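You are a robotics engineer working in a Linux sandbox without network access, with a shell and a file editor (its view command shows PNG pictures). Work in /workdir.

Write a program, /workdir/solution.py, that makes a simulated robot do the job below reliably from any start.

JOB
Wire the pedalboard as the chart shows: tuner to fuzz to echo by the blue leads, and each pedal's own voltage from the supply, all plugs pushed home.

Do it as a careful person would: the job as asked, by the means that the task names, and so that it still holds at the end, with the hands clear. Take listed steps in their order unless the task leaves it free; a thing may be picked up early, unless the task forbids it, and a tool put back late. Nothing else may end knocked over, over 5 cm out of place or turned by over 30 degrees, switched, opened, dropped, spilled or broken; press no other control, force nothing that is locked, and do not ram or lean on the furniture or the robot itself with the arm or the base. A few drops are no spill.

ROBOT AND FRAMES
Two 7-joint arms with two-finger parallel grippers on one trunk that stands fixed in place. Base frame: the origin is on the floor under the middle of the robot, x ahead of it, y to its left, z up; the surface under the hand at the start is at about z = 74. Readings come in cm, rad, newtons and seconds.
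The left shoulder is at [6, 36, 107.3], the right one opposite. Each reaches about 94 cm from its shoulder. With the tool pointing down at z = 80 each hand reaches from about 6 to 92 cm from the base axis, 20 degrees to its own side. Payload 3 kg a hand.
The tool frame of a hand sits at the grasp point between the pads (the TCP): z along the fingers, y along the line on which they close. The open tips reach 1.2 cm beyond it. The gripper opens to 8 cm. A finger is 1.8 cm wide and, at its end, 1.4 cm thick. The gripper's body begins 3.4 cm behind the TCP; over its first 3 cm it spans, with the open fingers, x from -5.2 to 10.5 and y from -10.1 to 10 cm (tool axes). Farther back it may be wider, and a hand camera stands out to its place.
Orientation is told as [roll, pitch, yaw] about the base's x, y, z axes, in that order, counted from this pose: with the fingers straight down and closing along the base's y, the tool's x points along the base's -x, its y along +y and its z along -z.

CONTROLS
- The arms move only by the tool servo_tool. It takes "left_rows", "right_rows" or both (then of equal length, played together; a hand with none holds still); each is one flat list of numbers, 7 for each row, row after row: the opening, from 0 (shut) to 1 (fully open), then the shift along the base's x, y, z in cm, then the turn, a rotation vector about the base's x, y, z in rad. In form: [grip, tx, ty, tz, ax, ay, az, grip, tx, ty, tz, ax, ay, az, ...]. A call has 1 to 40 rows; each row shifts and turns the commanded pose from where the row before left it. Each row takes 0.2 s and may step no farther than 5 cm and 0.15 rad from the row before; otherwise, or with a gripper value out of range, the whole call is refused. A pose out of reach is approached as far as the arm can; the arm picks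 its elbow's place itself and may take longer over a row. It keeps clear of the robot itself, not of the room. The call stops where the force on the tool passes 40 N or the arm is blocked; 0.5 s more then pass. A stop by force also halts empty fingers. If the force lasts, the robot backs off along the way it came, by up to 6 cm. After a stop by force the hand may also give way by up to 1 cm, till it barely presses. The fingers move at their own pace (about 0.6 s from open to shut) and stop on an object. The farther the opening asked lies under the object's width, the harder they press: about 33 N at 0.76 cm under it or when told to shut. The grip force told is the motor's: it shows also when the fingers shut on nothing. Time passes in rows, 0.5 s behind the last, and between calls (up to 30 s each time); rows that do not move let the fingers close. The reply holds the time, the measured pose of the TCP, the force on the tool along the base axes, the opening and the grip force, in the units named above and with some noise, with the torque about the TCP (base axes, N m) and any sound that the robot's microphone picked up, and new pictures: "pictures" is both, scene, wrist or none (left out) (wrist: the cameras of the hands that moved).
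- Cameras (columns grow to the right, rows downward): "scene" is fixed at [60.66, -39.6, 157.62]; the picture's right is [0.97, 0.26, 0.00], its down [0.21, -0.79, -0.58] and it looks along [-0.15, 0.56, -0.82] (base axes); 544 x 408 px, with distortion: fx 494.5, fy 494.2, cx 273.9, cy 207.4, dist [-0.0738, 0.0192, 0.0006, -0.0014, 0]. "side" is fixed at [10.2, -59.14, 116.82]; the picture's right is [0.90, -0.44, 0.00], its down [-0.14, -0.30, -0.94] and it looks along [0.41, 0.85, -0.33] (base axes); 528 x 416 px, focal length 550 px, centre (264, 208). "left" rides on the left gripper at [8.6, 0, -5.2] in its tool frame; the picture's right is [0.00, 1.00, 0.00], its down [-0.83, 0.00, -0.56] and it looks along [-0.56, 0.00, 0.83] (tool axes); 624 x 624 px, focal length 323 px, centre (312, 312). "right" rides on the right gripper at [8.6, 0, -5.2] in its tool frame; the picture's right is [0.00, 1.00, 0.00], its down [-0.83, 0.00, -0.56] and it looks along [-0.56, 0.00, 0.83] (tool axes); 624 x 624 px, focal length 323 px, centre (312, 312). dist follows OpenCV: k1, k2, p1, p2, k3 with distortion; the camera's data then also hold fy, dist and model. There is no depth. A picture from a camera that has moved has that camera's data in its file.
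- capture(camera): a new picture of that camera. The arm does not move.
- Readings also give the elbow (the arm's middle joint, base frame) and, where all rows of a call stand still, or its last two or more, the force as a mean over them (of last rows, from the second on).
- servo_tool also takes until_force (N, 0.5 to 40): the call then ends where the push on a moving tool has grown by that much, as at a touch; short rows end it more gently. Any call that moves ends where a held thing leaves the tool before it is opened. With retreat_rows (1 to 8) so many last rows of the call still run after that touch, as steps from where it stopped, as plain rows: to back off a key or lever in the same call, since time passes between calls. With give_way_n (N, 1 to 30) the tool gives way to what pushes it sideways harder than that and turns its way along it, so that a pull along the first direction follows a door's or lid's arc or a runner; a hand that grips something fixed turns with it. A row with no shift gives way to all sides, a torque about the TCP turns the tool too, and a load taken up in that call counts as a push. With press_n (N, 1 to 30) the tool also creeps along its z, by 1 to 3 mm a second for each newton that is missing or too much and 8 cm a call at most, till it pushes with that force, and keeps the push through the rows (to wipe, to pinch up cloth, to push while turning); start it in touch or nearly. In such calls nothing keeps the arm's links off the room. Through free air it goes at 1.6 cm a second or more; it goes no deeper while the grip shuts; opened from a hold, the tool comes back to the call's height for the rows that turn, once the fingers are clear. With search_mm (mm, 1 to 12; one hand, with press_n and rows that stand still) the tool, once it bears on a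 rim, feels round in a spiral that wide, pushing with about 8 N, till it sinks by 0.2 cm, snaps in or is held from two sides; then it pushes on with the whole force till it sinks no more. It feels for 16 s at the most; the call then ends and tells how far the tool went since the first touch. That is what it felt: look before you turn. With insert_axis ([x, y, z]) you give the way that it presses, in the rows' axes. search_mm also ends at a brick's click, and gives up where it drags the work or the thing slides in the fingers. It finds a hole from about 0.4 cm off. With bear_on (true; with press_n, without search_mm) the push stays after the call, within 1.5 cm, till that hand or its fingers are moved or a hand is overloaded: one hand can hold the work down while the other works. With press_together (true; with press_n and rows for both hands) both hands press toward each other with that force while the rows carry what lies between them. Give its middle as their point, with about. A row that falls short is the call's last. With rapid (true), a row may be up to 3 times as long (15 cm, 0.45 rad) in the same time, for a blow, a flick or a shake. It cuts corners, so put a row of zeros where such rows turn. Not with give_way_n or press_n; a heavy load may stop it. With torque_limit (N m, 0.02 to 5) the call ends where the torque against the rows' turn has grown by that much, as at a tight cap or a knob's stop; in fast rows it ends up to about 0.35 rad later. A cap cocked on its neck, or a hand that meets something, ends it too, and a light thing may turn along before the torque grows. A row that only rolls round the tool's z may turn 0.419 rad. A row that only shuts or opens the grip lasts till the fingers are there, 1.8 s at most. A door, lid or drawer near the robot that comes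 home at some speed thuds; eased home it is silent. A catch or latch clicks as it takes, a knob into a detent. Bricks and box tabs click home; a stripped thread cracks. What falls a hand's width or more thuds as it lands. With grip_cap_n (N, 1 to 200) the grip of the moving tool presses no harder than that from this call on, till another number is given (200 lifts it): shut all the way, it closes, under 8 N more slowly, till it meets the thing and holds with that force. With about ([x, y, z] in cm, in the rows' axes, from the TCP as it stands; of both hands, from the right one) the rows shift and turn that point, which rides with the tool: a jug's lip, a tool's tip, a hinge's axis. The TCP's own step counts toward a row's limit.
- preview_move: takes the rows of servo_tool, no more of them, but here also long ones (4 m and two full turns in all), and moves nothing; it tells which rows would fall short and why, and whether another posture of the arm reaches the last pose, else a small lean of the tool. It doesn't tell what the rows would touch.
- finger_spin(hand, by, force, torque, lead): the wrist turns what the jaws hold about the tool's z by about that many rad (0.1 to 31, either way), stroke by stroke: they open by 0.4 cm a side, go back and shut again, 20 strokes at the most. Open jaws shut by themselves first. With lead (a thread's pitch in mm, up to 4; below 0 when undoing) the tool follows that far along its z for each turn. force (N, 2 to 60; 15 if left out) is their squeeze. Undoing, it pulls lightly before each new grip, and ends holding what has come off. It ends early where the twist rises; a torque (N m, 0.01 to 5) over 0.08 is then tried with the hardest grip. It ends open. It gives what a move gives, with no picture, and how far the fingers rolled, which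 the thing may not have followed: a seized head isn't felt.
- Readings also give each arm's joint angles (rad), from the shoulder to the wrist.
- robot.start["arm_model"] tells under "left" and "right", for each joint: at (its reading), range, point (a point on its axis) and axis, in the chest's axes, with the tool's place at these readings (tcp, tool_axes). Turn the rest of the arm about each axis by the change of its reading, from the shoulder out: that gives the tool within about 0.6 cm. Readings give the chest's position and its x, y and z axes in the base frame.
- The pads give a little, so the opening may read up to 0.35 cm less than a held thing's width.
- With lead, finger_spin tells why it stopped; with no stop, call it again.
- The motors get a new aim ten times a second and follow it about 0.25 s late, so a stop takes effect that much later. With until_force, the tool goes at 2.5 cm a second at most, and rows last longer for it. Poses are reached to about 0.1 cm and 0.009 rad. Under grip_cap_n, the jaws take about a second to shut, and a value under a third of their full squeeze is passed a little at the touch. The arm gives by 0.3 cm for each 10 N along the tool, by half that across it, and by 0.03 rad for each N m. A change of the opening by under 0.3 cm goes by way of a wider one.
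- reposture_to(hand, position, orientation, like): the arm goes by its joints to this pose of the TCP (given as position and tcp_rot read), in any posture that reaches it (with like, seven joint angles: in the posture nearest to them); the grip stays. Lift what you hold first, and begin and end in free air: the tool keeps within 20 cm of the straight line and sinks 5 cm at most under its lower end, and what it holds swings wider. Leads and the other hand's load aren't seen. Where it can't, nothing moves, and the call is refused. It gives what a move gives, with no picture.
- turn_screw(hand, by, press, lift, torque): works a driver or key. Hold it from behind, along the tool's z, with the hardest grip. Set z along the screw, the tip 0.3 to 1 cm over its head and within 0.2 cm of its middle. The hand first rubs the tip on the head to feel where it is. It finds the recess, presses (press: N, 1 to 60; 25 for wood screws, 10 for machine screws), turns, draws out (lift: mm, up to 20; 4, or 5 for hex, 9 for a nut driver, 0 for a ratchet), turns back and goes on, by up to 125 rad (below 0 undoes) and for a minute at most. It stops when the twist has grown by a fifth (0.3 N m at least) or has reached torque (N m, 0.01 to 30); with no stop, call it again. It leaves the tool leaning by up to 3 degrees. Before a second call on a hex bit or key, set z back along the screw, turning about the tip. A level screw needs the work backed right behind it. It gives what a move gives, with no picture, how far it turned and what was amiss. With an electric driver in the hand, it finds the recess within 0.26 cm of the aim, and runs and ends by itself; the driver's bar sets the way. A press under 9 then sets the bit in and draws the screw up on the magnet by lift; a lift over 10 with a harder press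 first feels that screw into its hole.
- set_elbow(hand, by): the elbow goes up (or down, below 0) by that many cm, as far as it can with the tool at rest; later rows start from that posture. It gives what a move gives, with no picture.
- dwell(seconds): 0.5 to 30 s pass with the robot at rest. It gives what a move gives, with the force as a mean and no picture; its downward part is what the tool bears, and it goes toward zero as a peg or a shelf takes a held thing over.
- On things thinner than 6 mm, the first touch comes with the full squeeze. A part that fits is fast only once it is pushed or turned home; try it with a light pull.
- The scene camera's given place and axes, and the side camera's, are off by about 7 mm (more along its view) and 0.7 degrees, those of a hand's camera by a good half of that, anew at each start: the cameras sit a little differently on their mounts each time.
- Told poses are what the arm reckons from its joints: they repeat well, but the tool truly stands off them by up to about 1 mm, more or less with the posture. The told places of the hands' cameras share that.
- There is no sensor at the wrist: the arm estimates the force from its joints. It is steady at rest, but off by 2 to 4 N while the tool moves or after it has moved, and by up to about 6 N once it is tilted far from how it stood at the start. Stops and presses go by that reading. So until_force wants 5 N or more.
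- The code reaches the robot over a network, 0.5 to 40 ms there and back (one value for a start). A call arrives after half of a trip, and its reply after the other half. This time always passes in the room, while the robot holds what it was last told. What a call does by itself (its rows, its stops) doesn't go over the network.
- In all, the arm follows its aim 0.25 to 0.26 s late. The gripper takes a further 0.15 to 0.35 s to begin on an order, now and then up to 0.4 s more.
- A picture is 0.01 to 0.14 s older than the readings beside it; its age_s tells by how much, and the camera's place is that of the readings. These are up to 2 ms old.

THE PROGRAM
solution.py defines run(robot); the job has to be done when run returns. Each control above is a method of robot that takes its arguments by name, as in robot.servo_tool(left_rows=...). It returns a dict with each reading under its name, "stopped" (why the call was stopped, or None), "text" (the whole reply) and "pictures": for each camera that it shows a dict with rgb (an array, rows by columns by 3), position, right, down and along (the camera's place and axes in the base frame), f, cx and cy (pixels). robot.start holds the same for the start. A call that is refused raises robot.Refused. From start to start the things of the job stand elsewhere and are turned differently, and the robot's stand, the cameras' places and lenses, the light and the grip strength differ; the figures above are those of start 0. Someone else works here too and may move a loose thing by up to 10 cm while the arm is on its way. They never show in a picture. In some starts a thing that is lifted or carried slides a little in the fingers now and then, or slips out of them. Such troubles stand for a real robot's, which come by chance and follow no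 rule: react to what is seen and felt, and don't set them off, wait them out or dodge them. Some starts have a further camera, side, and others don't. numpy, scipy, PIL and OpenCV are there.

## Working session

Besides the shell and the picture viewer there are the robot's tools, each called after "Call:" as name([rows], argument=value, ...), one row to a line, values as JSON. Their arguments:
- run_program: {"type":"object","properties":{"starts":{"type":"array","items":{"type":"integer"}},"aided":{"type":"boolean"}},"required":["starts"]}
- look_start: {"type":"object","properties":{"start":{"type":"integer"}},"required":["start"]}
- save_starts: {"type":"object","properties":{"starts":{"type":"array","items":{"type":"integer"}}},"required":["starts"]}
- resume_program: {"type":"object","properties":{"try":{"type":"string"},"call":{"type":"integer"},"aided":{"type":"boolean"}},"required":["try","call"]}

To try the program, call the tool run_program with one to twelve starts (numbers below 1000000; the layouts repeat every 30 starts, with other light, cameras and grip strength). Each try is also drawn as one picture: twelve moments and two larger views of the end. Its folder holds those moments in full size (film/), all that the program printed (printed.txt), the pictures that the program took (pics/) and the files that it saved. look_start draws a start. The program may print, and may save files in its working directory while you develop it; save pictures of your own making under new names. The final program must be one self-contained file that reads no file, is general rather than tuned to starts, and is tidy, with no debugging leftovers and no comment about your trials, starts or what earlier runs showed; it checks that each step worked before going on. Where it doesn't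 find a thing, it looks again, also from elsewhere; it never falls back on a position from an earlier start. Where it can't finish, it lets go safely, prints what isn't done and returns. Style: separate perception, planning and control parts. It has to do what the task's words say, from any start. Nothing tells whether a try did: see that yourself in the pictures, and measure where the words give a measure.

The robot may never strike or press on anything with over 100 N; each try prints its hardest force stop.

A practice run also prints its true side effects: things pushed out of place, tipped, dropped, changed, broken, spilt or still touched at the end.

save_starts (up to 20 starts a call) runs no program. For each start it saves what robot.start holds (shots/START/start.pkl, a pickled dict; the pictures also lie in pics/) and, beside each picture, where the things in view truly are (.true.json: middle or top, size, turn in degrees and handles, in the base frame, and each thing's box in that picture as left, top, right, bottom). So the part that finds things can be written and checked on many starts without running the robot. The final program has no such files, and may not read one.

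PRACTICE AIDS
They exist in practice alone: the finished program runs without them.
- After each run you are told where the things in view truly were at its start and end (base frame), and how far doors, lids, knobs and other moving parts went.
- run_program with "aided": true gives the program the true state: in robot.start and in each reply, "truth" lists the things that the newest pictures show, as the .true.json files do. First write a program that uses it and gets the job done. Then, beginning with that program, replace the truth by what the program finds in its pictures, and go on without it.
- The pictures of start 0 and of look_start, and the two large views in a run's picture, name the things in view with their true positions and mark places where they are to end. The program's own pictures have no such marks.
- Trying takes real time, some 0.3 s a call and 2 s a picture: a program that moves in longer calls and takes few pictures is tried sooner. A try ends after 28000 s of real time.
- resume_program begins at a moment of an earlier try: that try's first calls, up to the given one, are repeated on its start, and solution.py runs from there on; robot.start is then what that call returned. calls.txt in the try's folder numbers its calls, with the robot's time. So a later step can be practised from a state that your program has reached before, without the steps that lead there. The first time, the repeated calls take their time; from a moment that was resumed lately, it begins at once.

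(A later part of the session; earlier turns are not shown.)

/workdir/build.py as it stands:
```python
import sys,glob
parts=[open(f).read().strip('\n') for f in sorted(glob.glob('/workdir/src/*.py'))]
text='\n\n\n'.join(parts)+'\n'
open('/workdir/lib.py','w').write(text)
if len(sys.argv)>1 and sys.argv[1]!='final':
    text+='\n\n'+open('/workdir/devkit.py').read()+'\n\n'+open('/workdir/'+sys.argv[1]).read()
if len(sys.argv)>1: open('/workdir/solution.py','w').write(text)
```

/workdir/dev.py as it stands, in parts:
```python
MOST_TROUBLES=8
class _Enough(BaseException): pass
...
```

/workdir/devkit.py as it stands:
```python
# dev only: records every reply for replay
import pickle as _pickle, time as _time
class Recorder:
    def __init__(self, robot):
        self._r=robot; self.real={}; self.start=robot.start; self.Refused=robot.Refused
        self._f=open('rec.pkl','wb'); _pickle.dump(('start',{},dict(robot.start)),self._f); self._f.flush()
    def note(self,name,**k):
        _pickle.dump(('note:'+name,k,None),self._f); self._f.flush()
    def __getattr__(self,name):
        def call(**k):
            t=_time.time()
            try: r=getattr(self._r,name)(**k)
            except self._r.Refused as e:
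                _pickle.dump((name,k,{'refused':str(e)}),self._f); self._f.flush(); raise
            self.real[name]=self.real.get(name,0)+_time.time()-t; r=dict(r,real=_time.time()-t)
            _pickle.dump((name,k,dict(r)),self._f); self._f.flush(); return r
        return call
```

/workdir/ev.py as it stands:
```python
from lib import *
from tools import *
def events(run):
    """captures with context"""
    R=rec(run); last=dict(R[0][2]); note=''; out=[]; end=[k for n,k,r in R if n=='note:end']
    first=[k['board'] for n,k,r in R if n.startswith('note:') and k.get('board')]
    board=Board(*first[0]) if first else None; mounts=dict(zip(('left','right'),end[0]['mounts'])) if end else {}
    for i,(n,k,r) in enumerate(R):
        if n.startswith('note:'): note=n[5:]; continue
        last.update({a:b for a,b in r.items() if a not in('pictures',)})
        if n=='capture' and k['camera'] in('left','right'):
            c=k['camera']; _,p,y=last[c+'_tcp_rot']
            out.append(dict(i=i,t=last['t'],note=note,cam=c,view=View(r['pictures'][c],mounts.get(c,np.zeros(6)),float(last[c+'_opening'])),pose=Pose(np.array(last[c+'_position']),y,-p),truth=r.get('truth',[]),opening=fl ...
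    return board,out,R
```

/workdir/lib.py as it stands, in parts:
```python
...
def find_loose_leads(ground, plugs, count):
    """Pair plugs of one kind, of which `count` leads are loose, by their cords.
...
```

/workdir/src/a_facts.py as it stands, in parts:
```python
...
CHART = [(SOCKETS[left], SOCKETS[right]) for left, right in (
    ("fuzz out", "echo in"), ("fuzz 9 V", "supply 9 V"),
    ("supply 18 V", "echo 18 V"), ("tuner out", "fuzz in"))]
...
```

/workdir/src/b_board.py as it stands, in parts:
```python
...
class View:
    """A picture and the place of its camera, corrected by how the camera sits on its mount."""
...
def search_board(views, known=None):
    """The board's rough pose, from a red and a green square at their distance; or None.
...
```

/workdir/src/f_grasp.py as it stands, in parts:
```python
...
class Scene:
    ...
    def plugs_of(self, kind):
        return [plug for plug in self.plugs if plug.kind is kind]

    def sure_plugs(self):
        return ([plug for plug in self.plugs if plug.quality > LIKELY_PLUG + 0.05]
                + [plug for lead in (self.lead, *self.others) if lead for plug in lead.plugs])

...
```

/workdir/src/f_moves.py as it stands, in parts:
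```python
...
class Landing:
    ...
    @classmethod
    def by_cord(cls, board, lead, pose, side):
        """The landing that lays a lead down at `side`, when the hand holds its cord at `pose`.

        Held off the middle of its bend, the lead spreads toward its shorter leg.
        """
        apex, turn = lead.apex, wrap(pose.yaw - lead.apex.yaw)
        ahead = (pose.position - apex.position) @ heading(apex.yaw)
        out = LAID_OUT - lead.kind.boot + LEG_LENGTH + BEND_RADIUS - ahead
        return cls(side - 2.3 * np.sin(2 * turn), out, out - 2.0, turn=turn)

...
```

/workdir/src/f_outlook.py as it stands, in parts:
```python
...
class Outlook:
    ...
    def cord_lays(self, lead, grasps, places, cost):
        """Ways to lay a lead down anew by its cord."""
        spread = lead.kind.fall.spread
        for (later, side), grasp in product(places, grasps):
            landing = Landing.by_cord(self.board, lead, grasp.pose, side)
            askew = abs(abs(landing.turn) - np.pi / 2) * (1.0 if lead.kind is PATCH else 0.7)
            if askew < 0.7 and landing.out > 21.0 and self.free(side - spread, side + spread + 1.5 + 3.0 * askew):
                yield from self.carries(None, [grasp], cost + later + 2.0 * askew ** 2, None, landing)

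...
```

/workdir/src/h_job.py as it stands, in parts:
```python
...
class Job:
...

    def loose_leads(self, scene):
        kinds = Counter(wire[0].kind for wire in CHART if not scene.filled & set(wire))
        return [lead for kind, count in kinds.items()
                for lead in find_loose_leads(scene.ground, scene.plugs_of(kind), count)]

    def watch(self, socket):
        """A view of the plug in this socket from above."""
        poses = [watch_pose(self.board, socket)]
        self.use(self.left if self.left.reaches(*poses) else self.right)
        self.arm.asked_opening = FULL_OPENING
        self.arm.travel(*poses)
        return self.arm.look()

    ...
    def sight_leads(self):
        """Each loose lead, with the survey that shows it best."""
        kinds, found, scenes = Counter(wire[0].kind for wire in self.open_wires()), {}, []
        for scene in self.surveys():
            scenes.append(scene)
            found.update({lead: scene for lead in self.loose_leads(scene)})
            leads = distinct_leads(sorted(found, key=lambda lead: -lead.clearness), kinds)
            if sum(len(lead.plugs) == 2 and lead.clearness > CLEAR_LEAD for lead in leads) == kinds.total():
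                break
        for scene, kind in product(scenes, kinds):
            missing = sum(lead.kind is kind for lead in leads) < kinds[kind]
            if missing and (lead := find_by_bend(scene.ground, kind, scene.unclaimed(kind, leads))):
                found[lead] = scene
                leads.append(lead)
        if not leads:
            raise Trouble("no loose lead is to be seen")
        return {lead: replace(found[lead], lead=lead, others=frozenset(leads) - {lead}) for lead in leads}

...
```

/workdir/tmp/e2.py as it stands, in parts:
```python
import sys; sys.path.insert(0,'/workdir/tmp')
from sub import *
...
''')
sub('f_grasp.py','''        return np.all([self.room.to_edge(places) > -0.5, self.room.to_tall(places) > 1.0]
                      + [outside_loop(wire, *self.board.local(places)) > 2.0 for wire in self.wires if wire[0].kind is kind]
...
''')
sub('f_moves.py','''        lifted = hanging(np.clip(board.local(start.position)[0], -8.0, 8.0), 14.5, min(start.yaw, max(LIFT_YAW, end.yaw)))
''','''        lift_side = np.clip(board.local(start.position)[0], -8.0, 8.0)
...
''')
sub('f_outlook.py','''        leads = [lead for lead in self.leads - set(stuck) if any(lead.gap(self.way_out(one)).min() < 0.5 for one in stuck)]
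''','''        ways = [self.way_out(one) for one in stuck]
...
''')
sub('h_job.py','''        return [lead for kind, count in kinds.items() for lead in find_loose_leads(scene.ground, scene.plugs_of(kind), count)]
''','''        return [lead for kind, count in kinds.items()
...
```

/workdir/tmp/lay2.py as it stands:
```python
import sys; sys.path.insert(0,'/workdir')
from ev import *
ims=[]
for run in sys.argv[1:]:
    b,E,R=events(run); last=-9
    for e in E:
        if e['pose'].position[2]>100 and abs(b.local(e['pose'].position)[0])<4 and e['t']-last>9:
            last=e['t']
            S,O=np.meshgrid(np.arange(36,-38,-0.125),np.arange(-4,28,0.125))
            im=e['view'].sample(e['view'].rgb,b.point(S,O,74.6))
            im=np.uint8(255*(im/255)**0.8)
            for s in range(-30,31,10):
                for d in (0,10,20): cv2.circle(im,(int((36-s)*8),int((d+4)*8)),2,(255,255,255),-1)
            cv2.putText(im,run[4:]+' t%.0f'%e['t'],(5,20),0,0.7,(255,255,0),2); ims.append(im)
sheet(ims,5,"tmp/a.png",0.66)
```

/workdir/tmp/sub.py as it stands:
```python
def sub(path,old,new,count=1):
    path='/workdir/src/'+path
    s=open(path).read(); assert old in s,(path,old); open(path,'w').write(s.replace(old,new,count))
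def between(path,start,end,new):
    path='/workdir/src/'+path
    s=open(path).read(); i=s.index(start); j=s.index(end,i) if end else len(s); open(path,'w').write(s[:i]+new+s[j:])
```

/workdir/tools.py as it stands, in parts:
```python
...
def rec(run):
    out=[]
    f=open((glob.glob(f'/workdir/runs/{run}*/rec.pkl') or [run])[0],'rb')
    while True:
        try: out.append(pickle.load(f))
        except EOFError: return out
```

```bash
cd /workdir && cat > tmp/e3.py <<'E'
import sys; sys.path.insert(0,'/workdir/tmp')
from sub import *
sub('f_moves.py','def by_cord(cls, board, lead, pose, side)','def by_cord(cls, lead, pose, side)')
sub('f_outlook.py','Landing.by_cord(self.board, lead,','Landing.by_cord(lead,')
between('h_job.py','    def loose_leads(self, scene):','    def watch(self','')
sub('h_job.py','self.loose_leads(scene)','scene.loose_leads()',5)
sub('f_grasp.py','''    def sure_plugs(self):''','''    def loose_leads(self):
        kinds = Counter(wire[0].kind for wire in CHART if not self.filled & set(wire))
        return [lead for kind, count in kinds.items()
                for lead in find_loose_leads(self.ground, self.plugs_of(kind), count)]

    def sure_plugs(self):''')
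E
python tmp/e3.py; python build.py dev.py; grep -ln "loose_leads(" *.py tmp/*.py | head -20
cat > tmp/sb2.py <<'E'
import sys,glob,os; sys.path.insert(0,'/workdir')
from ev import *
from multiprocessing import Pool
def one(run):
    b,E,R=events(run); st=R[0][2]; out=run
    for cams in (('scene','left','right'),('scene',),('left','right')):
        r=search_board([View(p) for k,p in st['pictures'].items() if k in cams])
        out+=' | %.1f %.2f'%((np.linalg.norm(r.origin-b.origin),r.yaw-b.yaw) if r else (np.nan,np.nan))
    return out
if __name__=='__main__':
    runs=[os.path.basename(r) for r in sorted(glob.glob('/workdir/runs/03[356]_*'))]
    with Pool(2) as p:
        for l in p.imap(one,runs): print(l,flush=True)
E
python tmp/sb2.py; python t13.py 0 5 17 036_start90:147 | cut -c1-150
```

```text
lib.py
solution.py
t12.py
tmp/bends.py
tmp/d14.py
tmp/d30.py
tmp/d31.py
tmp/e2.py
tmp/e3.py
tmp/e32.py
tmp/e40.py
tmp/e41.py
tmp/e52.py
tmp/leads.py
tmp/q2.py
tmp/q3.py
tmp/q5.py
tmp/q6.py
tmp/q7.py
tmp/traps.py
033_start31 | 0.3 0.02 | 1.1 0.00 | 0.3 -0.01
033_start32 | 0.4 -0.01 | 0.7 0.01 | 0.6 -0.01
033_start33 | 0.0 -0.01 | 2.2 0.01 | 0.2 -0.00
033_start34 | 0.7 -0.01 | 1.0 0.01 | 0.6 -0.02
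033_start35 | 0.3 -0.01 | 0.7 -0.00 | 0.2 -0.01
033_start37 | 1.6 0.01 | 2.6 -0.00 | 0.8 -0.00
033_start45 | 0.9 0.02 | 2.2 0.01 | 0.8 0.01
033_start46 | 0.7 0.01 | 6.2 -0.04 | 0.5 0.01
033_start47 | 0.1 0.00 | 5.1 -0.01 | 0.4 0.01
033_start48 | 0.8 -0.02 | 2.1 -0.02 | 0.3 -0.01
033_start50 | 0.6 0.00 | 1.4 -0.01 | 0.2 0.01
033_start54 | 0.5 -0.01 | 0.7 0.01 | 0.5 -0.00
035_start60 | 0.7 -0.02 | 2.3 -0.02 | 0.8 -0.02
035_start66 | 0.3 -0.00 | 0.4 -0.01 | 0.5 -0.01
035_start68 | 0.4 0.00 | 0.8 -0.01 | 0.5 0.00
035_start69 | 0.3 0.01 | 1.9 -0.02 | 0.3 0.01
035_start74 | 1.2 0.01 | 2.5 -0.01 | 1.1 0.00
035_start77 | 0.6 -0.00 | 3.8 -0.01 | 0.6 -0.00
035_start79 | 0.2 -0.01 | 1.1 0.00 | 0.3 -0.01
035_start80 | 0.6 -0.01 | 1.0 -0.00 | 0.7 0.00
035_start81 | 0.7 -0.01 | 1.5 -0.01 | 0.6 -0.01
035_start85 | 0.1 -0.00 | 0.8 0.01 | 0.1 0.00
035_start86 | 0.9 0.02 | 0.8 -0.03 | 1.0 0.03
035_start89 | 1.6 -0.04 | 3.6 0.06 | 0.6 -0.02
036_start100 | 0.6 0.01 | 2.2 0.00 | 0.4 0.00
036_start101 | 0.2 0.00 | 1.5 0.00 | 0.3 0.00
036_start102 | 0.7 0.02 | 2.0 -0.00 | 0.5 0.00
036_start103 | 0.6 0.01 | 1.9 -0.01 | 0.4 0.01
036_start104 | 0.8 0.00 | 2.4 0.00 | 1.4 0.03
036_start107 | 0.7 -0.00 | 1.2 0.00 | 0.5 -0.01
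036_start109 | 0.5 0.01 | 1.5 0.01 | 0.6 0.01
036_start111 | 0.9 0.02 | 1.6 -0.02 | 0.8 -0.01
036_start118 | 0.4 -0.01 | 1.5 0.01 | 0.1 -0.00
036_start119 | 0.6 -0.00 | 3.5 -0.04 | 0.3 -0.01
036_start90 | 0.4 0.00 | 1.3 0.01 | 0.2 0.01
036_start99 | 0.2 -0.00 | 0.3 -0.01 | 0.3 -0.01
0 u2u2a2a2 L20 R-25 l 6.9 CORD0.6 -6,10 c0.7>LAY land -24 6s | B+1(13,17)[0.0 0.0 0.4] C+1(-17,15)[0.0 0.3 0.9] D-1(8,12)[0.5 1.0 0.1] A+1(-26,9)[0.1 
5 a2u2u2a2 L24 R-22 l 9.4 CORD0.6 -1,14 c0.5>LAY land -21 6s | A+1(-13,8)[2.1 0.0 1.9] C-1(-9,12)[0.0 0.1 0.5] B-1(-18,9)[0.1 0.0 0.3] D-1(23,10)[0.1 
17 u2a2a2u2 L24 R-22 l 3.6 DRAG -15,6 c1.6 y0.4 by -4,8 turn 0.9 7s | 
036_start90:147 a2a2u2 L20 R-27 l 3.4 black -16,15 c0.6>supply 9 V land 6 4s | D-1(8,12)[0.1 1.0 0.1] A+1(-29,10)[0.0 0.4 0.1]
```

```bash
cd /workdir && sed -i 's/MOST_TROUBLES=8/MOST_TROUBLES=10/' dev.py && python build.py dev.py && cp -r src tmp/src_037
```

```text
(no output)
```

Call:
run_program(starts=[131,120,139,149,142,143,147,140,145,146,126,128], aided=true)

```text
start 131: the program ran to its end; ended at 615 s after 266 calls; force stops 0; side effects: none; picture: runs/037_start131/film.png
truly, at the start (base frame, cm): blue patch lead middle [51.4, 22.2, 74.6]; patch plug middle [47.7, 33.1, 74.7], turned 9.0 degrees; patch plug middle [51.8, 33.8, 74.7], turned 8.0 degrees; blue patch lead middle [61.2, 4.5, 74.3]; patch plug middle [62.5, -7.0, 74.7], turned 176.0 degrees; patch plug middle [58.3, -6.7, 74.7], turned 176.0 degrees; black power lead middle [55.3, 14.8, 74.3]; power plug middle [58.5, 24.3, 74.6], turned -33.0 degrees; power plug middle [60.9, 23.7, 74.5], turned -22.0 degrees; black power lead middle [47.9, -0.4, 74.3]; power plug middle [51.7, -10.2, 74.5], turned -170.0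 degrees; power plug middle [47.6, -10.9, 74.5], turned -170.0 degrees; small valve middle [63.4, -18.4, 78.2], turned -30.0 degrees; fuse middle [57.5, -18.4, 76.0], turned -90.0 degrees; rectifier valve middle [69.2, -18.4, 79.4], turned -65.0 degrees; small valve middle [63.4, -23.6, 78.2], turned -70.0 degrees
truly, at the end (base frame, cm): blue patch lead middle [54.8, 9.8, 76.0]; patch plug middle [65.8, 16.6, 77.8], turned -92.0 degrees; patch plug middle [65.0, 1.5, 77.8], turned -93.0 degrees; blue patch lead middle [55.1, 26.6, 76.0]; patch plug middle [66.4, 29.0, 77.8], turned -93.0 degrees; patch plug middle [66.1, 23.8, 77.8], turned -93.0 degrees; black power lead middle [55.3, 13.8, 76.1]; power plug middle [65.3, 20.2, 77.8], turned -92.0 degrees; power plug middle [64.6, 7.1, 77.8], turned -93.0 degrees; black power lead middle [54.9, 5.3, 76.1]; power plug middle [64.8, 11.1, 77.9], turned -93.0 degrees; power plug middle [64.2, -2.1, 77.8], turned -93.0 degrees; door lever middle [33.9, 55.1, 102.1], turned to -0.0 degrees (shut 0.0, open 40.0); door middle [5.0, 55.1, 99.9], turned to 0.0 degrees (shut 0.0, open 100.0)
truly, parts that move: door lever turns from 0 (shut) to 40 (open) degrees: -0 at the start, -0 to -0 on the way, -0 at the end; door turns from 0 (shut) to 100 (open) degrees: 0 at the start, 0 to 0 on the way, 0 at the end
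17 blue>fuzz out left
68 blue>echo in left
97 Dragging a black lead into the open left
123 black cord to LAY left
174 blue cord to LAY left
235 black>supply 9 V left
289 black>fuzz 9 V left
327 blue>tuner out left
381 Laying the lead in tuner out again left
429 blue>fuzz in left
484 blue>tuner out left
516 black>supply 18 V left
568 black>echo 18 V left
615 The pedalboard is wired.
real 1687 cpu 50 {'servo_tool': 1415, 'capture': 88, 'reposture_to': 25, 'dwell': 96} 8

start 120: the program ran to its end; ended at 680 s after 324 calls; force stops 0; side effects: none; picture: runs/037_start120/film.png
truly, at the start (base frame, cm): blue patch lead middle [43.2, 17.2, 74.3]; patch plug middle [39.0, 28.0, 74.7], turned 10.0 degrees; patch plug middle [43.2, 28.7, 74.7], turned 11.0 degrees; blue patch lead middle [48.1, 3.1, 74.4]; patch plug middle [50.8, -8.1, 74.7], turned -176.0 degrees; patch plug middle [46.7, -8.4, 74.7], turned -176.0 degrees; black power lead middle [51.3, 13.9, 74.3]; power plug middle [47.4, 23.6, 74.5], turned 10.0 degrees; power plug middle [51.6, 24.3, 74.5], turned 10.0 degrees; black power lead middle [37.8, 9.6, 74.3]; power plug middle [44.4, 1.5, 74.5], turned -152.0 degrees; power plug middle [40.7, -0.4, 74.5], turned -152.0 degrees; rectifier valve middle [59.2, -18.4, 79.4], turned -65.0 degrees; power valve middle [65.0, -18.4, 78.7], turned -50.0 degrees; power valve middle [65.0, -23.6, 78.7], turned -145.0 degrees; door lever middle [23.9, 55.1, 102.1], turned to -0.0 degrees (shut 0.0, open 40.0)
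truly, at the end (base frame, cm): blue patch lead middle [46.6, 11.0, 76.0]; patch plug middle [58.3, 17.0, 77.8], turned -98.0 degrees; patch plug middle [56.0, 2.0, 77.8], turned -99.0 degrees; blue patch lead middle [48.8, 28.2, 76.0]; patch plug middle [60.2, 29.3, 77.8], turned -99.0 degrees; patch plug middle [59.4, 24.2, 77.8], turned -99.0 degrees; black power lead middle [47.7, 15.7, 76.0]; power plug middle [58.3, 20.7, 77.8], turned -99.0 degrees; power plug middle [56.2, 7.6, 77.8], turned -99.0 degrees; black power lead middle [46.4, 6.6, 75.8]; power plug middle [56.9, 11.6, 77.8], turned -99.0 degrees; power plug middle [54.8, -1.5, 77.8], turned -99.0 degrees; door lever middle [23.9, 55.1, 102.1], turned to -0.0 degrees (shut 0.0, open 40.0); amplifier chassis middle [57.0, -45.0, 79.9], turned -90.0 degrees; pilot bulb middle [47.5, -23.6, 76.5], turned -90.0 degrees; small valve middle [53.4, -23.6, 78.2], turned -70.0 degrees
truly, parts that move: door lever turns from 0 (shut) to 40 (open) degrees: -0 at the start, -0 to -0 on the way, -0 at the end
21 blue cord to LAY left
68 blue>echo in left
119 blue>fuzz out left
154 black>supply 9 V left
210 black>fuzz 9 V left
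246 Raking a black lead away from the board left
274 blue>fuzz in left
336 blue>tuner out left
373 black>supply 18 V left
383 Trouble: something is in the way of the fingers
398 Unplugging fuzz 9 V to make way for another lead.
415 Laying the lead in supply 9 V again left
467 black>supply 18 V left
523 black>echo 18 V left
557 Dragging a black lead into the open left
579 black>supply 9 V left
638 black>fuzz 9 V left
680 The pedalboard is wired.
real 1857 cpu 61 {'servo_tool': 1561, 'capture': 136, 'reposture_to': 18, 'dwell': 72} 8

start 139: the program ran to its end; ended at 1094 s after 457 calls; force stops 0; side effects: pb patch1 a on the floor; pb patch1 b on the floor; picture: runs/037_start139/film.png
truly, at the start (base frame, cm): blue patch lead middle [60.0, 14.0, 74.5]; patch plug middle [56.1, 25.1, 74.7], turned 8.0 degrees; patch plug middle [60.1, 25.4, 74.7], turned 10.0 degrees; blue patch lead middle [65.0, 5.4, 74.5]; patch plug middle [66.3, -6.3, 74.7], turned 178.0 degrees; patch plug middle [62.0, -5.6, 74.7], turned 176.0 degrees; black power lead middle [64.6, 23.7, 74.3]; power plug middle [62.9, 34.0, 74.5], turned -2.0 degrees; power plug middle [67.1, 33.8, 74.5], turned -2.0 degrees; black power lead middle [55.4, 14.5, 74.4]; power plug middle [57.3, 4.9, 74.6], turned 174.0 degrees; power plug middle [53.8, 3.7, 74.5], turned -176.0 degrees; door lever middle [38.9, 55.1, 102.1], turned to -0.0 degrees (shut 0.0, open 40.0); fuse middle [62.5, -18.4, 76.0], turned -90.0 degrees; small valve middle [68.4, -18.4, 78.2], turned -30.0 degrees; pilot bulb middle [62.5, -23.6, 76.5], turned -90.0 degrees
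truly, at the end (base frame, cm): blue patch lead middle [59.2, 22.2, 76.1]; patch plug middle [70.2, 25.9, 77.8], turned -87.0 degrees; patch plug middle [70.5, 20.7, 77.8], turned -87.0 degrees; blue patch lead middle [52.7, 19.6, 0.3]; patch plug middle [62.5, 27.3, 0.7], turned -64.0 degrees; patch plug middle [64.7, 14.9, 0.7], turned -102.0 degrees; black power lead middle [60.8, 10.0, 75.9]; power plug middle [70.1, 17.1, 77.8], turned -86.0 degrees; power plug middle [70.8, 3.9, 77.8], turned -87.0 degrees; black power lead middle [61.3, 0.9, 76.2]; power plug middle [71.3, -5.3, 77.8], turned 93.0 degrees; power plug middle [70.6, 7.9, 77.8], turned 94.0 degrees; small valve middle [68.4, -18.4, 78.2], turned -30.0 degrees; fuse middle [62.5, -18.4, 76.0], turned -90.0 degrees; rectifier valve middle [74.2, -18.4, 79.4], turned -65.0 degrees; pedalboard middle [77.8, 10.7, 77.9], turned -87.0 degrees
truly, parts that move: door lever turns from 0 (shut) to 40 (open) degrees: -0 at the start, -0 to -0 on the way, -0 at the end
20 black>fuzz 9 V left
70 black>supply 9 V left
98 blue>fuzz out left
157 Laying the lead in fuzz out again left
211 Laying the lead in fuzz out again left
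263 black cord to LAY left
317 Dragging a black lead into the open left
348 Dragging a blue lead into the open left
363 Trouble: the fingers shut to 0.00 cm, not to 0.55 cm
376 Dragging a blue lead into the open left
409 blue>fuzz in left
467 blue>tuner out left
507 Unplugging tuner out to make way for another lead.
527 Laying the lead in fuzz in again left
582 black>supply 18 V left
635 black>echo 18 V left
672 blue>fuzz in left
727 blue>tuner out left
764 Unplugging tuner out to make way for another lead.
782 Laying the lead in fuzz in again left
838 blue>fuzz in left
894 blue>tuner out left
929 Unplugging tuner out to make way for another lead.
948 Laying the lead in fuzz in again left
1000 blue>fuzz in left
1056 blue>tuner out left
1094 Unplugging tuner out to make way for another lead.
real 2601 cpu 80 {'servo_tool': 2266, 'capture': 124, 'dwell': 113, 'reposture_to': 8} 6

start 149: the program ran to its end; ended at 535 s after 245 calls; force stops 0; side effects: none; picture: runs/037_start149/film.png
truly, at the start (base frame, cm): blue patch lead middle [59.4, 18.5, 74.5]; patch plug middle [55.1, 29.3, 74.7], turned 12.0 degrees; patch plug middle [59.0, 29.8, 74.7], turned 12.0 degrees; blue patch lead middle [64.1, 12.2, 74.4]; patch plug middle [66.7, 0.9, 74.7], turned -178.0 degrees; patch plug middle [62.5, 0.8, 74.7], turned -179.0 degrees; black power lead middle [64.7, 27.0, 74.3]; power plug middle [63.0, 37.4, 74.5], turned -2.0 degrees; power plug middle [67.2, 37.2, 74.5], turned -2.0 degrees; black power lead middle [57.6, 4.3, 74.3]; power plug middle [57.9, -6.2, 74.5], turned 170.0 degrees; power plug middle [53.8, -5.5, 74.5], turned 170.0 degrees; door lever middle [38.9, 60.1, 102.1], turned to -0.0 degrees (shut 0.0, open 40.0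); door middle [10.0, 60.1, 99.9], turned to 0.0 degrees (shut 0.0, open 100.0); fuse middle [62.5, -13.4, 76.0], turned -90.0 degrees; pilot bulb middle [62.5, -18.6, 76.5], turned -90.0 degrees
truly, at the end (base frame, cm): blue patch lead middle [59.1, 31.9, 76.0]; patch plug middle [69.7, 36.3, 77.8], turned -81.0 degrees; patch plug middle [70.5, 31.1, 77.8], turned -81.0 degrees; blue patch lead middle [62.1, 14.9, 76.7]; patch plug middle [73.8, 9.0, 77.8], turned 99.0 degrees; patch plug middle [71.6, 24.0, 77.8], turned 99.0 degrees; black power lead middle [61.9, 19.4, 75.9]; power plug middle [70.4, 27.4, 77.8], turned -81.0 degrees; power plug middle [72.4, 14.4, 77.8], turned -82.0 degrees; black power lead middle [63.2, 10.7, 75.9]; power plug middle [71.8, 18.3, 77.8], turned -81.0 degrees; power plug middle [73.7, 5.3, 77.8], turned -82.0 degrees; door lever middle [38.9, 60.1, 102.1], turned to -0.0 degrees (shut 0.0, open 40.0); door middle [10.0, 60.1, 99.9], turned to 0.0 degrees (shut 0.0, open 100.0)
truly, parts that move: door lever turns from 0 (shut) to 40 (open) degrees: -0 at the start, -0 to -0 on the way, -0 at the end; door turns from 0 (shut) to 100 (open) degrees: 0 at the start, 0 to 0 on the way, 0 at the end
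20 blue>fuzz in left
69 blue>tuner out left
102 black cord to LAY left
159 black>supply 9 V left
214 black>fuzz 9 V left
250 black cord to LAY left
309 black>supply 18 V left
362 black>echo 18 V left
401 Dragging a blue lead into the open left
433 blue>fuzz out left
488 blue>echo in left
536 The pedalboard is wired.
real 1451 cpu 45 {'servo_tool': 1204, 'capture': 108, 'dwell': 73, 'reposture_to': 8} 8

start 142: the program ran to its end; ended at 375 s after 177 calls; force stops 0; side effects: none; picture: runs/037_start142/film.png
truly, at the start (base frame, cm): blue patch lead middle [48.3, 17.2, 74.5]; patch plug middle [47.0, 28.6, 74.7], turned -5.0 degrees; patch plug middle [51.3, 28.5, 74.7], turned -5.0 degrees; blue patch lead middle [59.3, 2.6, 74.3]; patch plug middle [61.3, -8.7, 74.7], turned 179.0 degrees; patch plug middle [57.1, -8.7, 74.7], turned 179.0 degrees; black power lead middle [58.5, 24.8, 74.3]; power plug middle [58.2, 35.2, 74.5], turned -10.0 degrees; power plug middle [62.4, 34.5, 74.5], turned -10.0 degrees; black power lead middle [46.6, 10.1, 74.2]; power plug middle [51.6, 1.0, 74.5], turned -162.0 degrees; power plug middle [47.6, -0.4, 74.5], turned -162.0 degrees; door lever middle [33.9, 55.1, 102.1], turned to -0.0 degrees (shut 0.0, open 40.0); rectifier valve middle [69.2, -18.4, 79.4], turned -65.0 degrees; small valve middle [63.4, -18.4, 78.2], turned -30.0 degrees; small valve middle [63.4, -23.6, 78.2], turned -70.0 degrees
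truly, at the end (base frame, cm): blue patch lead middle [56.8, 13.7, 76.0]; patch plug middle [68.2, 19.8, 77.8], turned -96.0 degrees; patch plug middle [66.5, 4.8, 77.8], turned -97.0 degrees; blue patch lead middle [58.2, 30.6, 76.0]; patch plug middle [69.5, 32.2, 77.8], turned -96.0 degrees; patch plug middle [69.0, 27.0, 77.8], turned -96.0 degrees; black power lead middle [57.6, 17.8, 76.0]; power plug middle [68.0, 23.5, 77.8], turned -96.0 degrees; power plug middle [66.5, 10.4, 77.8], turned -96.0 degrees; black power lead middle [56.7, 9.1, 76.0]; power plug middle [67.0, 14.3, 77.8], turned -96.0 degrees; power plug middle [65.5, 1.2, 77.8], turned -95.0 degrees; door lever middle [33.9, 55.1, 102.1], turned to -0.0 degrees (shut 0.0, open 40.0); door middle [5.0, 55.1, 99.9], turned to 0.0 degrees (shut 0.0, open 100.0)
truly, parts that move: door lever turns from 0 (shut) to 40 (open) degrees: -0 at the start, -0 to -0 on the way, -0 at the end; door turns from 0 (shut) to 100 (open) degrees: 0 at the start, 0 to 0 on the way, 0 at the end
18 blue>fuzz out left
70 blue>echo in left
99 black>supply 9 V left
155 black>fuzz 9 V left
186 blue>fuzz in left
244 blue>tuner out left
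276 black>supply 18 V left
331 black>echo 18 V left
375 The pedalboard is wired.
real 1118 cpu 30 {'servo_tool': 959, 'capture': 74, 'dwell': 43} 8

start 143: the program ran to its end; ended at 452 s after 218 calls; force stops 0; side effects: none; picture: runs/037_start143/film.png
truly, at the start (base frame, cm): blue patch lead middle [51.7, 14.6, 74.4]; patch plug middle [51.1, 26.2, 74.7], turned -8.0 degrees; patch plug middle [55.4, 25.5, 74.7], turned -8.0 degrees; blue patch lead middle [64.6, 9.5, 74.3]; patch plug middle [61.7, -1.7, 74.7], turned 156.0 degrees; patch plug middle [57.9, 0.2, 74.7], turned 154.0 degrees; black power lead middle [54.8, 24.4, 74.3]; power plug middle [54.8, 34.8, 74.5], turned -11.0 degrees; power plug middle [58.9, 34.0, 74.5], turned -12.0 degrees; black power lead middle [66.5, -0.5, 74.3]; power plug middle [65.7, -10.9, 74.5], turned 164.0 degrees; power plug middle [61.6, -9.8, 74.5], turned 164.0 degrees; door lever middle [33.9, 55.1, 102.1], turned to -0.0 degrees (shut 0.0, open 40.0); small valve middle [63.4, -18.4, 78.2], turned -30.0 degrees; rectifier valve middle [69.2, -18.4, 79.4], turned -65.0 degrees; fuse middle [57.5, -18.4, 76.0], turned -90.0 degrees
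truly, at the end (base frame, cm): blue patch lead middle [57.7, 12.5, 76.0]; patch plug middle [68.3, 20.2, 77.8], turned -90.0 degrees; patch plug middle [68.3, 5.1, 77.8], turned -91.0 degrees; blue patch lead middle [57.1, 29.8, 76.0]; patch plug middle [68.3, 32.7, 77.8], turned -90.0 degrees; patch plug middle [68.3, 27.5, 77.8], turned -90.0 degrees; black power lead middle [58.0, 8.2, 76.0]; power plug middle [67.7, 14.7, 77.8], turned -90.0 degrees; power plug middle [67.7, 1.5, 77.8], turned -91.0 degrees; black power lead middle [58.0, 17.0, 76.0]; power plug middle [67.7, 23.9, 77.8], turned -89.0 degrees; power plug middle [67.7, 10.7, 77.8], turned -90.0 degrees; door lever middle [33.9, 55.1, 102.1], turned to -0.0 degrees (shut 0.0, open 40.0); door middle [5.0, 55.1, 99.9], turned to 0.0 degrees (shut 0.0, open 100.0)
truly, parts that move: door lever turns from 0 (shut) to 40 (open) degrees: -0 at the start, -0 to -0 on the way, -0 at the end; door turns from 0 (shut) to 100 (open) degrees: 0 at the start, 0 to 0 on the way, 0 at the end
18 blue>echo in left
67 blue>fuzz out left
94 blue cord to LAY right
165 black>supply 18 V left
222 black>echo 18 V left
257 black>supply 9 V left
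316 black>fuzz 9 V left
351 blue>fuzz in left
407 blue>tuner out left
452 The pedalboard is wired.
real 1319 cpu 36 {'servo_tool': 1106, 'capture': 101, 'dwell': 58, 'reposture_to': 6} 8

start 147: the program ran to its end; ended at 379 s after 175 calls; force stops 0; side effects: none; picture: runs/037_start147/film.png
truly, at the start (base frame, cm): blue patch lead middle [45.2, 19.1, 74.3]; patch plug middle [44.1, 30.6, 74.7], turned -5.0 degrees; patch plug middle [48.3, 30.2, 74.7], turned -5.0 degrees; blue patch lead middle [58.9, 3.3, 74.3]; patch plug middle [57.7, -8.2, 74.7], turned 163.0 degrees; patch plug middle [53.7, -7.0, 74.7], turned 163.0 degrees; black power lead middle [53.5, 22.7, 74.3]; power plug middle [53.3, 33.1, 74.5], turned -10.0 degrees; power plug middle [57.5, 32.4, 74.5], turned -10.0 degrees; black power lead middle [49.7, -1.6, 74.3]; power plug middle [47.2, -11.7, 74.5], turned 155.0 degrees; power plug middle [43.4, -9.9, 74.5], turned 155.0 degrees; door lever middle [28.9, 55.1, 102.1], turned to -0.0 degrees (shut 0.0, open 40.0); rectifier valve middle [64.2, -18.4, 79.4], turned -65.0 degrees; small valve middle [58.4, -18.4, 78.2], turned -30.0 degrees; fuse middle [52.5, -18.4, 76.0], turned -90.0 degrees
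truly, at the end (base frame, cm): blue patch lead middle [50.4, 26.0, 76.0]; patch plug middle [61.5, 29.1, 77.8], turned -89.0 degrees; patch plug middle [61.6, 23.9, 77.8], turned -89.0 degrees; blue patch lead middle [51.4, 8.7, 76.0]; patch plug middle [61.8, 16.7, 77.8], turned -88.0 degrees; patch plug middle [62.3, 1.5, 77.8], turned -89.0 degrees; black power lead middle [51.9, 4.7, 76.1]; power plug middle [61.4, 11.1, 77.8], turned -88.0 degrees; power plug middle [61.7, -2.1, 77.8], turned -89.0 degrees; black power lead middle [51.6, 13.2, 76.1]; power plug middle [61.1, 20.3, 77.8], turned -88.0 degrees; power plug middle [61.5, 7.1, 77.9], turned -89.0 degrees; door lever middle [28.9, 55.1, 102.1], turned to -0.0 degrees (shut 0.0, open 40.0); pilot bulb middle [52.5, -23.6, 76.5], turned -90.0 degrees; amplifier chassis middle [62.0, -45.0, 79.9], turned -90.0 degrees; small valve middle [58.4, -23.6, 78.2], turned -70.0 degrees
truly, parts that move: door lever turns from 0 (shut) to 40 (open) degrees: -0 at the start, -0 to -0 on the way, -0 at the end
20 blue>echo in left
72 blue>fuzz out left
100 black>supply 18 V left
158 black>echo 18 V left
189 blue>fuzz in left
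245 blue>tuner out left
279 black>supply 9 V left
336 black>fuzz 9 V left
379 The pedalboard is wired.
real 1161 cpu 29 {'servo_tool': 994, 'capture': 75, 'dwell': 45, 'reposture_to': 3} 8

start 140: the program ran to its end; ended at 374 s after 179 calls; force stops 0; side effects: none; picture: runs/037_start140/film.png
truly, at the start (base frame, cm): blue patch lead middle [44.1, 29.5, 74.3]; patch plug middle [44.3, 41.0, 74.7], turned -12.0 degrees; patch plug middle [48.4, 40.2, 74.7], turned -12.0 degrees; blue patch lead middle [52.6, 18.1, 74.5]; patch plug middle [56.5, 7.3, 74.7], turned -169.0 degrees; patch plug middle [53.3, 6.8, 74.7], turned -166.0 degrees; black power lead middle [55.3, 27.8, 74.3]; power plug middle [52.5, 37.9, 74.5], turned 4.0 degrees; power plug middle [56.7, 38.2, 74.5], turned 4.0 degrees; black power lead middle [45.9, 4.9, 74.3]; power plug middle [46.7, -5.6, 74.5], turned 173.0 degrees; power plug middle [42.6, -5.1, 74.5], turned 173.0 degrees; door lever middle [28.9, 60.1, 102.1], turned to -0.0 degrees (shut 0.0, open 40.0); rectifier valve middle [64.2, -13.4, 79.4], turned -65.0 degrees; small valve middle [58.4, -13.4, 78.2], turned -30.0 degrees; fuse middle [52.5, -13.4, 76.0], turned -90.0 degrees
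truly, at the end (base frame, cm): blue patch lead middle [49.8, 32.7, 76.0]; patch plug middle [60.9, 35.9, 77.8], turned -88.0 degrees; patch plug middle [61.1, 30.6, 77.8], turned -88.0 degrees; blue patch lead middle [50.9, 15.4, 76.0]; patch plug middle [61.3, 23.4, 77.8], turned -88.0 degrees; patch plug middle [61.8, 8.3, 77.8], turned -88.0 degrees; black power lead middle [51.4, 11.2, 76.1]; power plug middle [60.9, 17.8, 77.8], turned -88.0 degrees; power plug middle [61.3, 4.6, 77.8], turned -88.0 degrees; black power lead middle [51.1, 20.0, 76.1]; power plug middle [60.5, 27.0, 77.8], turned -87.0 degrees; power plug middle [61.0, 13.8, 77.8], turned -88.0 degrees; door lever middle [28.9, 60.1, 102.1], turned to -0.0 degrees (shut 0.0, open 40.0); amplifier chassis middle [62.0, -40.0, 79.9], turned -90.0 degrees
truly, parts that move: door lever turns from 0 (shut) to 40 (open) degrees: -0 at the start, -0 to -0 on the way, -0 at the end
22 blue>echo in left
69 blue>fuzz out left
96 black>supply 9 V left
155 black>fuzz 9 V left
186 black>supply 18 V left
241 black>echo 18 V left
271 blue>fuzz in left
328 blue>tuner out left
374 The pedalboard is wired.
real 1078 cpu 28 {'servo_tool': 903, 'capture': 77, 'dwell': 43, 'reposture_to': 14} 8

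start 145: the program ran to its end; ended at 524 s after 238 calls; force stops 0; side effects: none; picture: runs/037_start145/film.png
truly, at the start (base frame, cm): blue patch lead middle [53.1, 9.6, 74.3]; patch plug middle [49.9, 20.6, 74.7], turned 5.0 degrees; patch plug middle [54.1, 21.1, 74.7], turned 6.0 degrees; blue patch lead middle [62.8, 9.6, 74.4]; patch plug middle [62.7, -1.8, 74.7], turned 169.0 degrees; patch plug middle [58.5, -1.2, 74.7], turned 169.0 degrees; black power lead middle [63.0, 22.6, 74.3]; power plug middle [56.4, 31.0, 74.5], turned 32.0 degrees; power plug middle [60.3, 32.5, 74.5], turned 26.0 degrees; black power lead middle [50.2, 9.2, 74.4]; power plug middle [50.6, -0.9, 74.6], turned 168.0 degrees; power plug middle [47.2, -0.9, 74.5], turned 175.0 degrees; rectifier valve middle [69.2, -18.4, 79.4], turned -65.0 degrees; power valve middle [75.0, -18.4, 78.7], turned -50.0 degrees; small valve middle [63.4, -18.4, 78.2], turned -30.0 degrees; power valve middle [75.0, -23.6, 78.7], turned -145.0 degrees
truly, at the end (base frame, cm): blue patch lead middle [57.2, 10.9, 76.0]; patch plug middle [68.5, 17.5, 77.8], turned -96.0 degrees; patch plug middle [67.0, 2.4, 77.8], turned -96.0 degrees; blue patch lead middle [58.4, 28.4, 76.0]; patch plug middle [69.8, 29.9, 77.8], turned -96.0 degrees; patch plug middle [69.2, 24.7, 77.8], turned -96.0 degrees; black power lead middle [57.0, 6.8, 76.0]; power plug middle [67.3, 12.0, 77.8], turned -96.0 degrees; power plug middle [65.9, -1.1, 77.8], turned -97.0 degrees; black power lead middle [57.9, 15.2, 76.0]; power plug middle [68.2, 21.2, 77.9], turned -94.0 degrees; power plug middle [66.9, 8.0, 77.9], turned -95.0 degrees; door lever middle [33.9, 55.1, 102.1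], turned to -0.0 degrees (shut 0.0, open 40.0); door middle [5.0, 55.1, 99.9], turned to 0.0 degrees (shut 0.0, open 100.0)
truly, parts that move: door lever turns from 0 (shut) to 40 (open) degrees: -0 at the start, -0 to -0 on the way, -0 at the end; door turns from 0 (shut) to 100 (open) degrees: 0 at the start, 0 to 0 on the way, 0 at the end
22 blue cord to LAY right
87 blue>echo in left
140 blue>fuzz out left
176 black>supply 18 V left
240 black>echo 18 V left
277 blue>fuzz in left
336 blue>tuner out left
369 black>LAY left
424 black>supply 9 V left
478 black>fuzz 9 V left
524 The pedalboard is wired.
real 1488 cpu 44 {'servo_tool': 1230, 'capture': 112, 'dwell': 68, 'reposture_to': 20} 8

start 146: the program ran to its end; ended at 525 s after 233 calls; force stops 0; side effects: none; picture: runs/037_start146/film.png
truly, at the start (base frame, cm): blue patch lead middle [59.7, 21.6, 74.7]; patch plug middle [54.9, 31.7, 74.7], turned 20.0 degrees; patch plug middle [58.7, 33.3, 74.7], turned 20.0 degrees; blue patch lead middle [64.8, 4.0, 74.3]; patch plug middle [67.5, -7.2, 74.7], turned -176.0 degrees; patch plug middle [63.4, -7.4, 74.7], turned -178.0 degrees; black power lead middle [59.4, 14.7, 74.5]; power plug middle [63.0, 25.2, 74.5], turned -29.0 degrees; power plug middle [67.2, 21.2, 74.5], turned -34.0 degrees; black power lead middle [57.2, 11.0, 74.3]; power plug middle [56.3, 1.4, 74.5], turned 159.0 degrees; power plug middle [54.6, 0.6, 74.5], turned 174.0 degrees; door lever middle [38.9, 55.1, 102.1], turned to -0.0 degrees (shut 0.0, open 40.0); fuse middle [62.5, -18.4, 76.0], turned -90.0 degrees; door middle [10.0, 55.1, 99.9], turned to 0.0 degrees (shut 0.0, open 100.0); pilot bulb middle [62.5, -23.6, 76.5], turned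 -90.0 degrees
truly, at the end (base frame, cm): blue patch lead middle [62.0, 23.1, 76.1]; patch plug middle [73.2, 24.4, 77.8], turned -93.0 degrees; patch plug middle [72.9, 19.2, 77.8], turned -92.0 degrees; blue patch lead middle [61.7, 5.1, 76.0]; patch plug middle [72.6, 12.0, 77.8], turned -92.0 degrees; patch plug middle [72.0, -3.2, 77.8], turned -93.0 degrees; black power lead middle [61.8, 0.3, 76.0]; power plug middle [71.7, 6.4, 77.8], turned -92.0 degrees; power plug middle [71.2, -6.8, 77.8], turned -93.0 degrees; black power lead middle [62.1, 9.2, 76.1]; power plug middle [71.6, 2.4, 77.8], turned -93.0 degrees; door lever middle [38.9, 55.1, 102.1], turned to -0.0 degrees (shut 0.0, open 40.0); door middle [10.0, 55.1, 99.9], turned to 0.0 degrees (shut 0.0, open 100.0)
truly, parts that move: door lever turns from 0 (shut) to 40 (open) degrees: -0 at the start, -0 to -0 on the way, -0 at the end; door turns from 0 (shut) to 100 (open) degrees: 0 at the start, 0 to 0 on the way, 0 at the end
18 blue cord to LAY left
62 blue>LAY left
104 blue>fuzz out left
151 blue>echo in left
189 black>supply 18 V left
245 black>echo 18 V left
284 black cord to LAY left
337 black>supply 9 V left
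390 black>fuzz 9 V left
420 blue>fuzz in left
475 blue>tuner out left
525 The pedalboard is wired.
real 1467 cpu 48 {'servo_tool': 1224, 'capture': 95, 'reposture_to': 15, 'dwell': 70} 8

start 126: the program ran to its end; ended at 428 s after 196 calls; force stops 0; side effects: none; picture: runs/037_start126/film.png
truly, at the start (base frame, cm): blue patch lead middle [39.4, 25.6, 74.5]; patch plug middle [39.6, 37.2, 74.7], turned -11.0 degrees; patch plug middle [43.8, 36.2, 74.7], turned -11.0 degrees; blue patch lead middle [49.4, 12.3, 74.3]; patch plug middle [51.4, 1.0, 74.7], turned 180.0 degrees; patch plug middle [47.2, 1.0, 74.7], turned 180.0 degrees; black power lead middle [59.3, 32.8, 74.3]; power plug middle [54.5, 41.9, 74.5], turned 19.0 degrees; power plug middle [58.5, 43.3, 74.5], turned 19.0 degrees; black power lead middle [38.4, 16.0, 74.3]; power plug middle [43.6, 6.9, 74.5], turned -162.0 degrees; power plug middle [39.6, 5.6, 74.5], turned -161.0 degrees; rectifier valve middle [59.2, -13.4, 79.4], turned -65.0 degrees; power valve middle [65.0, -13.4, 78.7], turned -50.0 degrees; small valve middle [53.4, -13.4, 78.2], turned -30.0 degrees; power valve middle [65.0, -18.6, 78.7], turned -145.0 degrees
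truly, at the end (base frame, cm): blue patch lead middle [48.1, 28.8, 76.0]; patch plug middle [59.3, 31.3, 77.8], turned -91.0 degrees; patch plug middle [59.2, 26.1, 77.8], turned -91.0 degrees; blue patch lead middle [48.2, 11.4, 76.0]; patch plug middle [59.0, 18.9, 77.8], turned -91.0 degrees; patch plug middle [58.7, 3.7, 77.8], turned -92.0 degrees; black power lead middle [49.2, 6.5, 76.7]; power plug middle [58.0, 0.1, 77.8], turned 85.0 degrees; power plug middle [58.3, 13.3, 77.8], turned -91.0 degrees; black power lead middle [48.6, 16.0, 76.0]; power plug middle [58.5, 22.5, 77.8], turned -91.0 degrees; power plug middle [58.2, 9.3, 77.8], turned -91.0 degrees; door lever middle [23.9, 60.1, 102.1], turned to -0.0 degrees (shut 0.0, open 40.0); amplifier chassis middle [57.0, -40.0, 79.9], turned -90.0 degrees; pilot bulb middle [47.5, -18.6, 76.5], turned -90.0 degrees; small valve middle [53.4, -18.6, 78.2], turned -70.0 degrees
truly, parts that move: door lever turns from 0 (shut) to 40 (open) degrees: -0 at the start, -0 to -0 on the way, -0 at the end
20 blue>echo in left
70 blue>fuzz out left
99 blue>fuzz in left
159 blue>tuner out left
192 black>supply 18 V left
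197 Trouble: there is no room for the fingers
206 Dragging a black lead into the open left
231 black>supply 9 V left
287 black>fuzz 9 V left
319 black>supply 18 V left
380 black>echo 18 V left
428 The pedalboard is wired.
real 1231 cpu 35 {'servo_tool': 1030, 'capture': 91, 'dwell': 48, 'reposture_to': 14} 8

start 128: the program ran to its end; ended at 434 s after 213 calls; force stops 3, the hardest at 40 N; side effects: none; picture: runs/037_start128/film.png
truly, at the start (base frame, cm): blue patch lead middle [40.6, 29.8, 74.3]; patch plug middle [43.9, 40.9, 74.7], turned -28.0 degrees; patch plug middle [47.7, 38.9, 74.7], turned -28.0 degrees; blue patch lead middle [55.2, 18.4, 74.5]; patch plug middle [56.3, 6.9, 74.7], turned 178.0 degrees; patch plug middle [52.1, 7.4, 74.7], turned 175.0 degrees; black power lead middle [56.3, 20.5, 74.4]; power plug middle [49.0, 28.8, 74.6], turned 33.0 degrees; power plug middle [56.2, 31.2, 74.5], turned 14.0 degrees; black power lead middle [44.5, 15.4, 74.3]; power plug middle [46.2, 5.1, 74.5], turned 178.0 degrees; power plug middle [42.0, 5.2, 74.5], turned 178.0 degrees; door lever middle [28.9, 60.1, 102.1], turned to -0.0 degrees (shut 0.0, open 40.0); rectifier valve middle [64.2, -13.4, 79.4], turned -65.0 degrees; small valve middle [58.4, -13.4, 78.2], turned -30.0 degrees; power valve middle [70.0, -13.4, 78.7], turned -50.0 degrees
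truly, at the end (base frame, cm): blue patch lead middle [52.4, 37.4, 76.1]; patch plug middle [63.8, 38.8, 77.8], turned -97.0 degrees; patch plug middle [63.1, 33.6, 77.8], turned -97.0 degrees; blue patch lead middle [50.8, 20.1, 76.0]; patch plug middle [62.3, 26.5, 77.8], turned -97.0 degrees; patch plug middle [60.5, 11.4, 77.8], turned -97.0 degrees; black power lead middle [51.7, 24.6, 76.2]; power plug middle [60.5, 17.0, 77.8], turned 83.0 degrees; power plug middle [62.1, 30.1, 77.8], turned 83.0 degrees; black power lead middle [50.6, 16.0, 76.2]; power plug middle [61.0, 21.0, 77.9], turned -98.0 degrees; power plug middle [59.4, 7.9, 77.9], turned -98.0 degrees; door lever middle [28.9, 60.1, 102.1], turned to -0.0 degrees (shut 0.0, open 40.0); amplifier chassis middle [62.0, -40.0, 79.9], turned -90.0 degrees
truly, parts that move: door lever turns from 0 (shut) to 40 (open) degrees: -0 at the start, -0 to -0 on the way, -0 at the end
21 blue cord to LAY left
36 Trouble: something is in the way of the fingers
39 blue>echo in left
87 blue>fuzz out left
115 blue>fuzz in left
175 blue>tuner out left
202   no snap
228 black>supply 9 V left
287 black>fuzz 9 V left
296 Trouble: the fingers shut to 1.76 cm, not to 1.05 cm
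303 black>fuzz 9 V left
333 black>supply 18 V left
388 black>echo 18 V left
434 The pedalboard is wired.
real 1281 cpu 40 {'servo_tool': 1059, 'capture': 92, 'reposture_to': 38, 'dwell': 41} 8
```

```bash
cd /workdir; python tmp/lay2.py 037_start139; python - <<'E'
import sys; sys.path.insert(0,'/workdir')
from tools import *
for run in ('037_start139','037_start128'):
    for n,k,r in rec(run):
        if r and (r.get('heard') and 'snap' not in str(r.get('heard')) or r.get('stopped') and 'as much as' not in r['stopped']): print(run,r['t'],n,r.get('heard'),r.get('stopped'))
E
```

```text
037_start139 168.5 servo_tool pop None
037_start139 223.1 servo_tool pop None
037_start139 403.6 servo_tool thud None
037_start139 518.2 servo_tool pop None
037_start139 538.6 servo_tool pop None
037_start139 773.5 servo_tool pop None
037_start139 793.5 servo_tool pop None
037_start139 939.4 servo_tool pop None
037_start139 957.6 servo_tool pop None
037_start128 56.0 servo_tool None stopped in row 1 (left hand): the force on the tool passed its limit at 40 N (the readings are from after the stop); the commanded pose is now the measured one
037_start128 219.2 servo_tool snap stopped in row 5 (left hand): it sank and bears again, or is held from two sides; the commanded pose is now the measured one
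037_start128 295.0 servo_tool None stopped in row 1 (left hand): the force on the tool passed its limit at 40 N (the readings are from after the stop); the commanded pose is now the measured one
037_start128 310.5 servo_tool None stopped in row 14 (left hand): the force on the tool passed its limit at 40 N (the readings are from after the stop); the commanded pose is now the measured one
```

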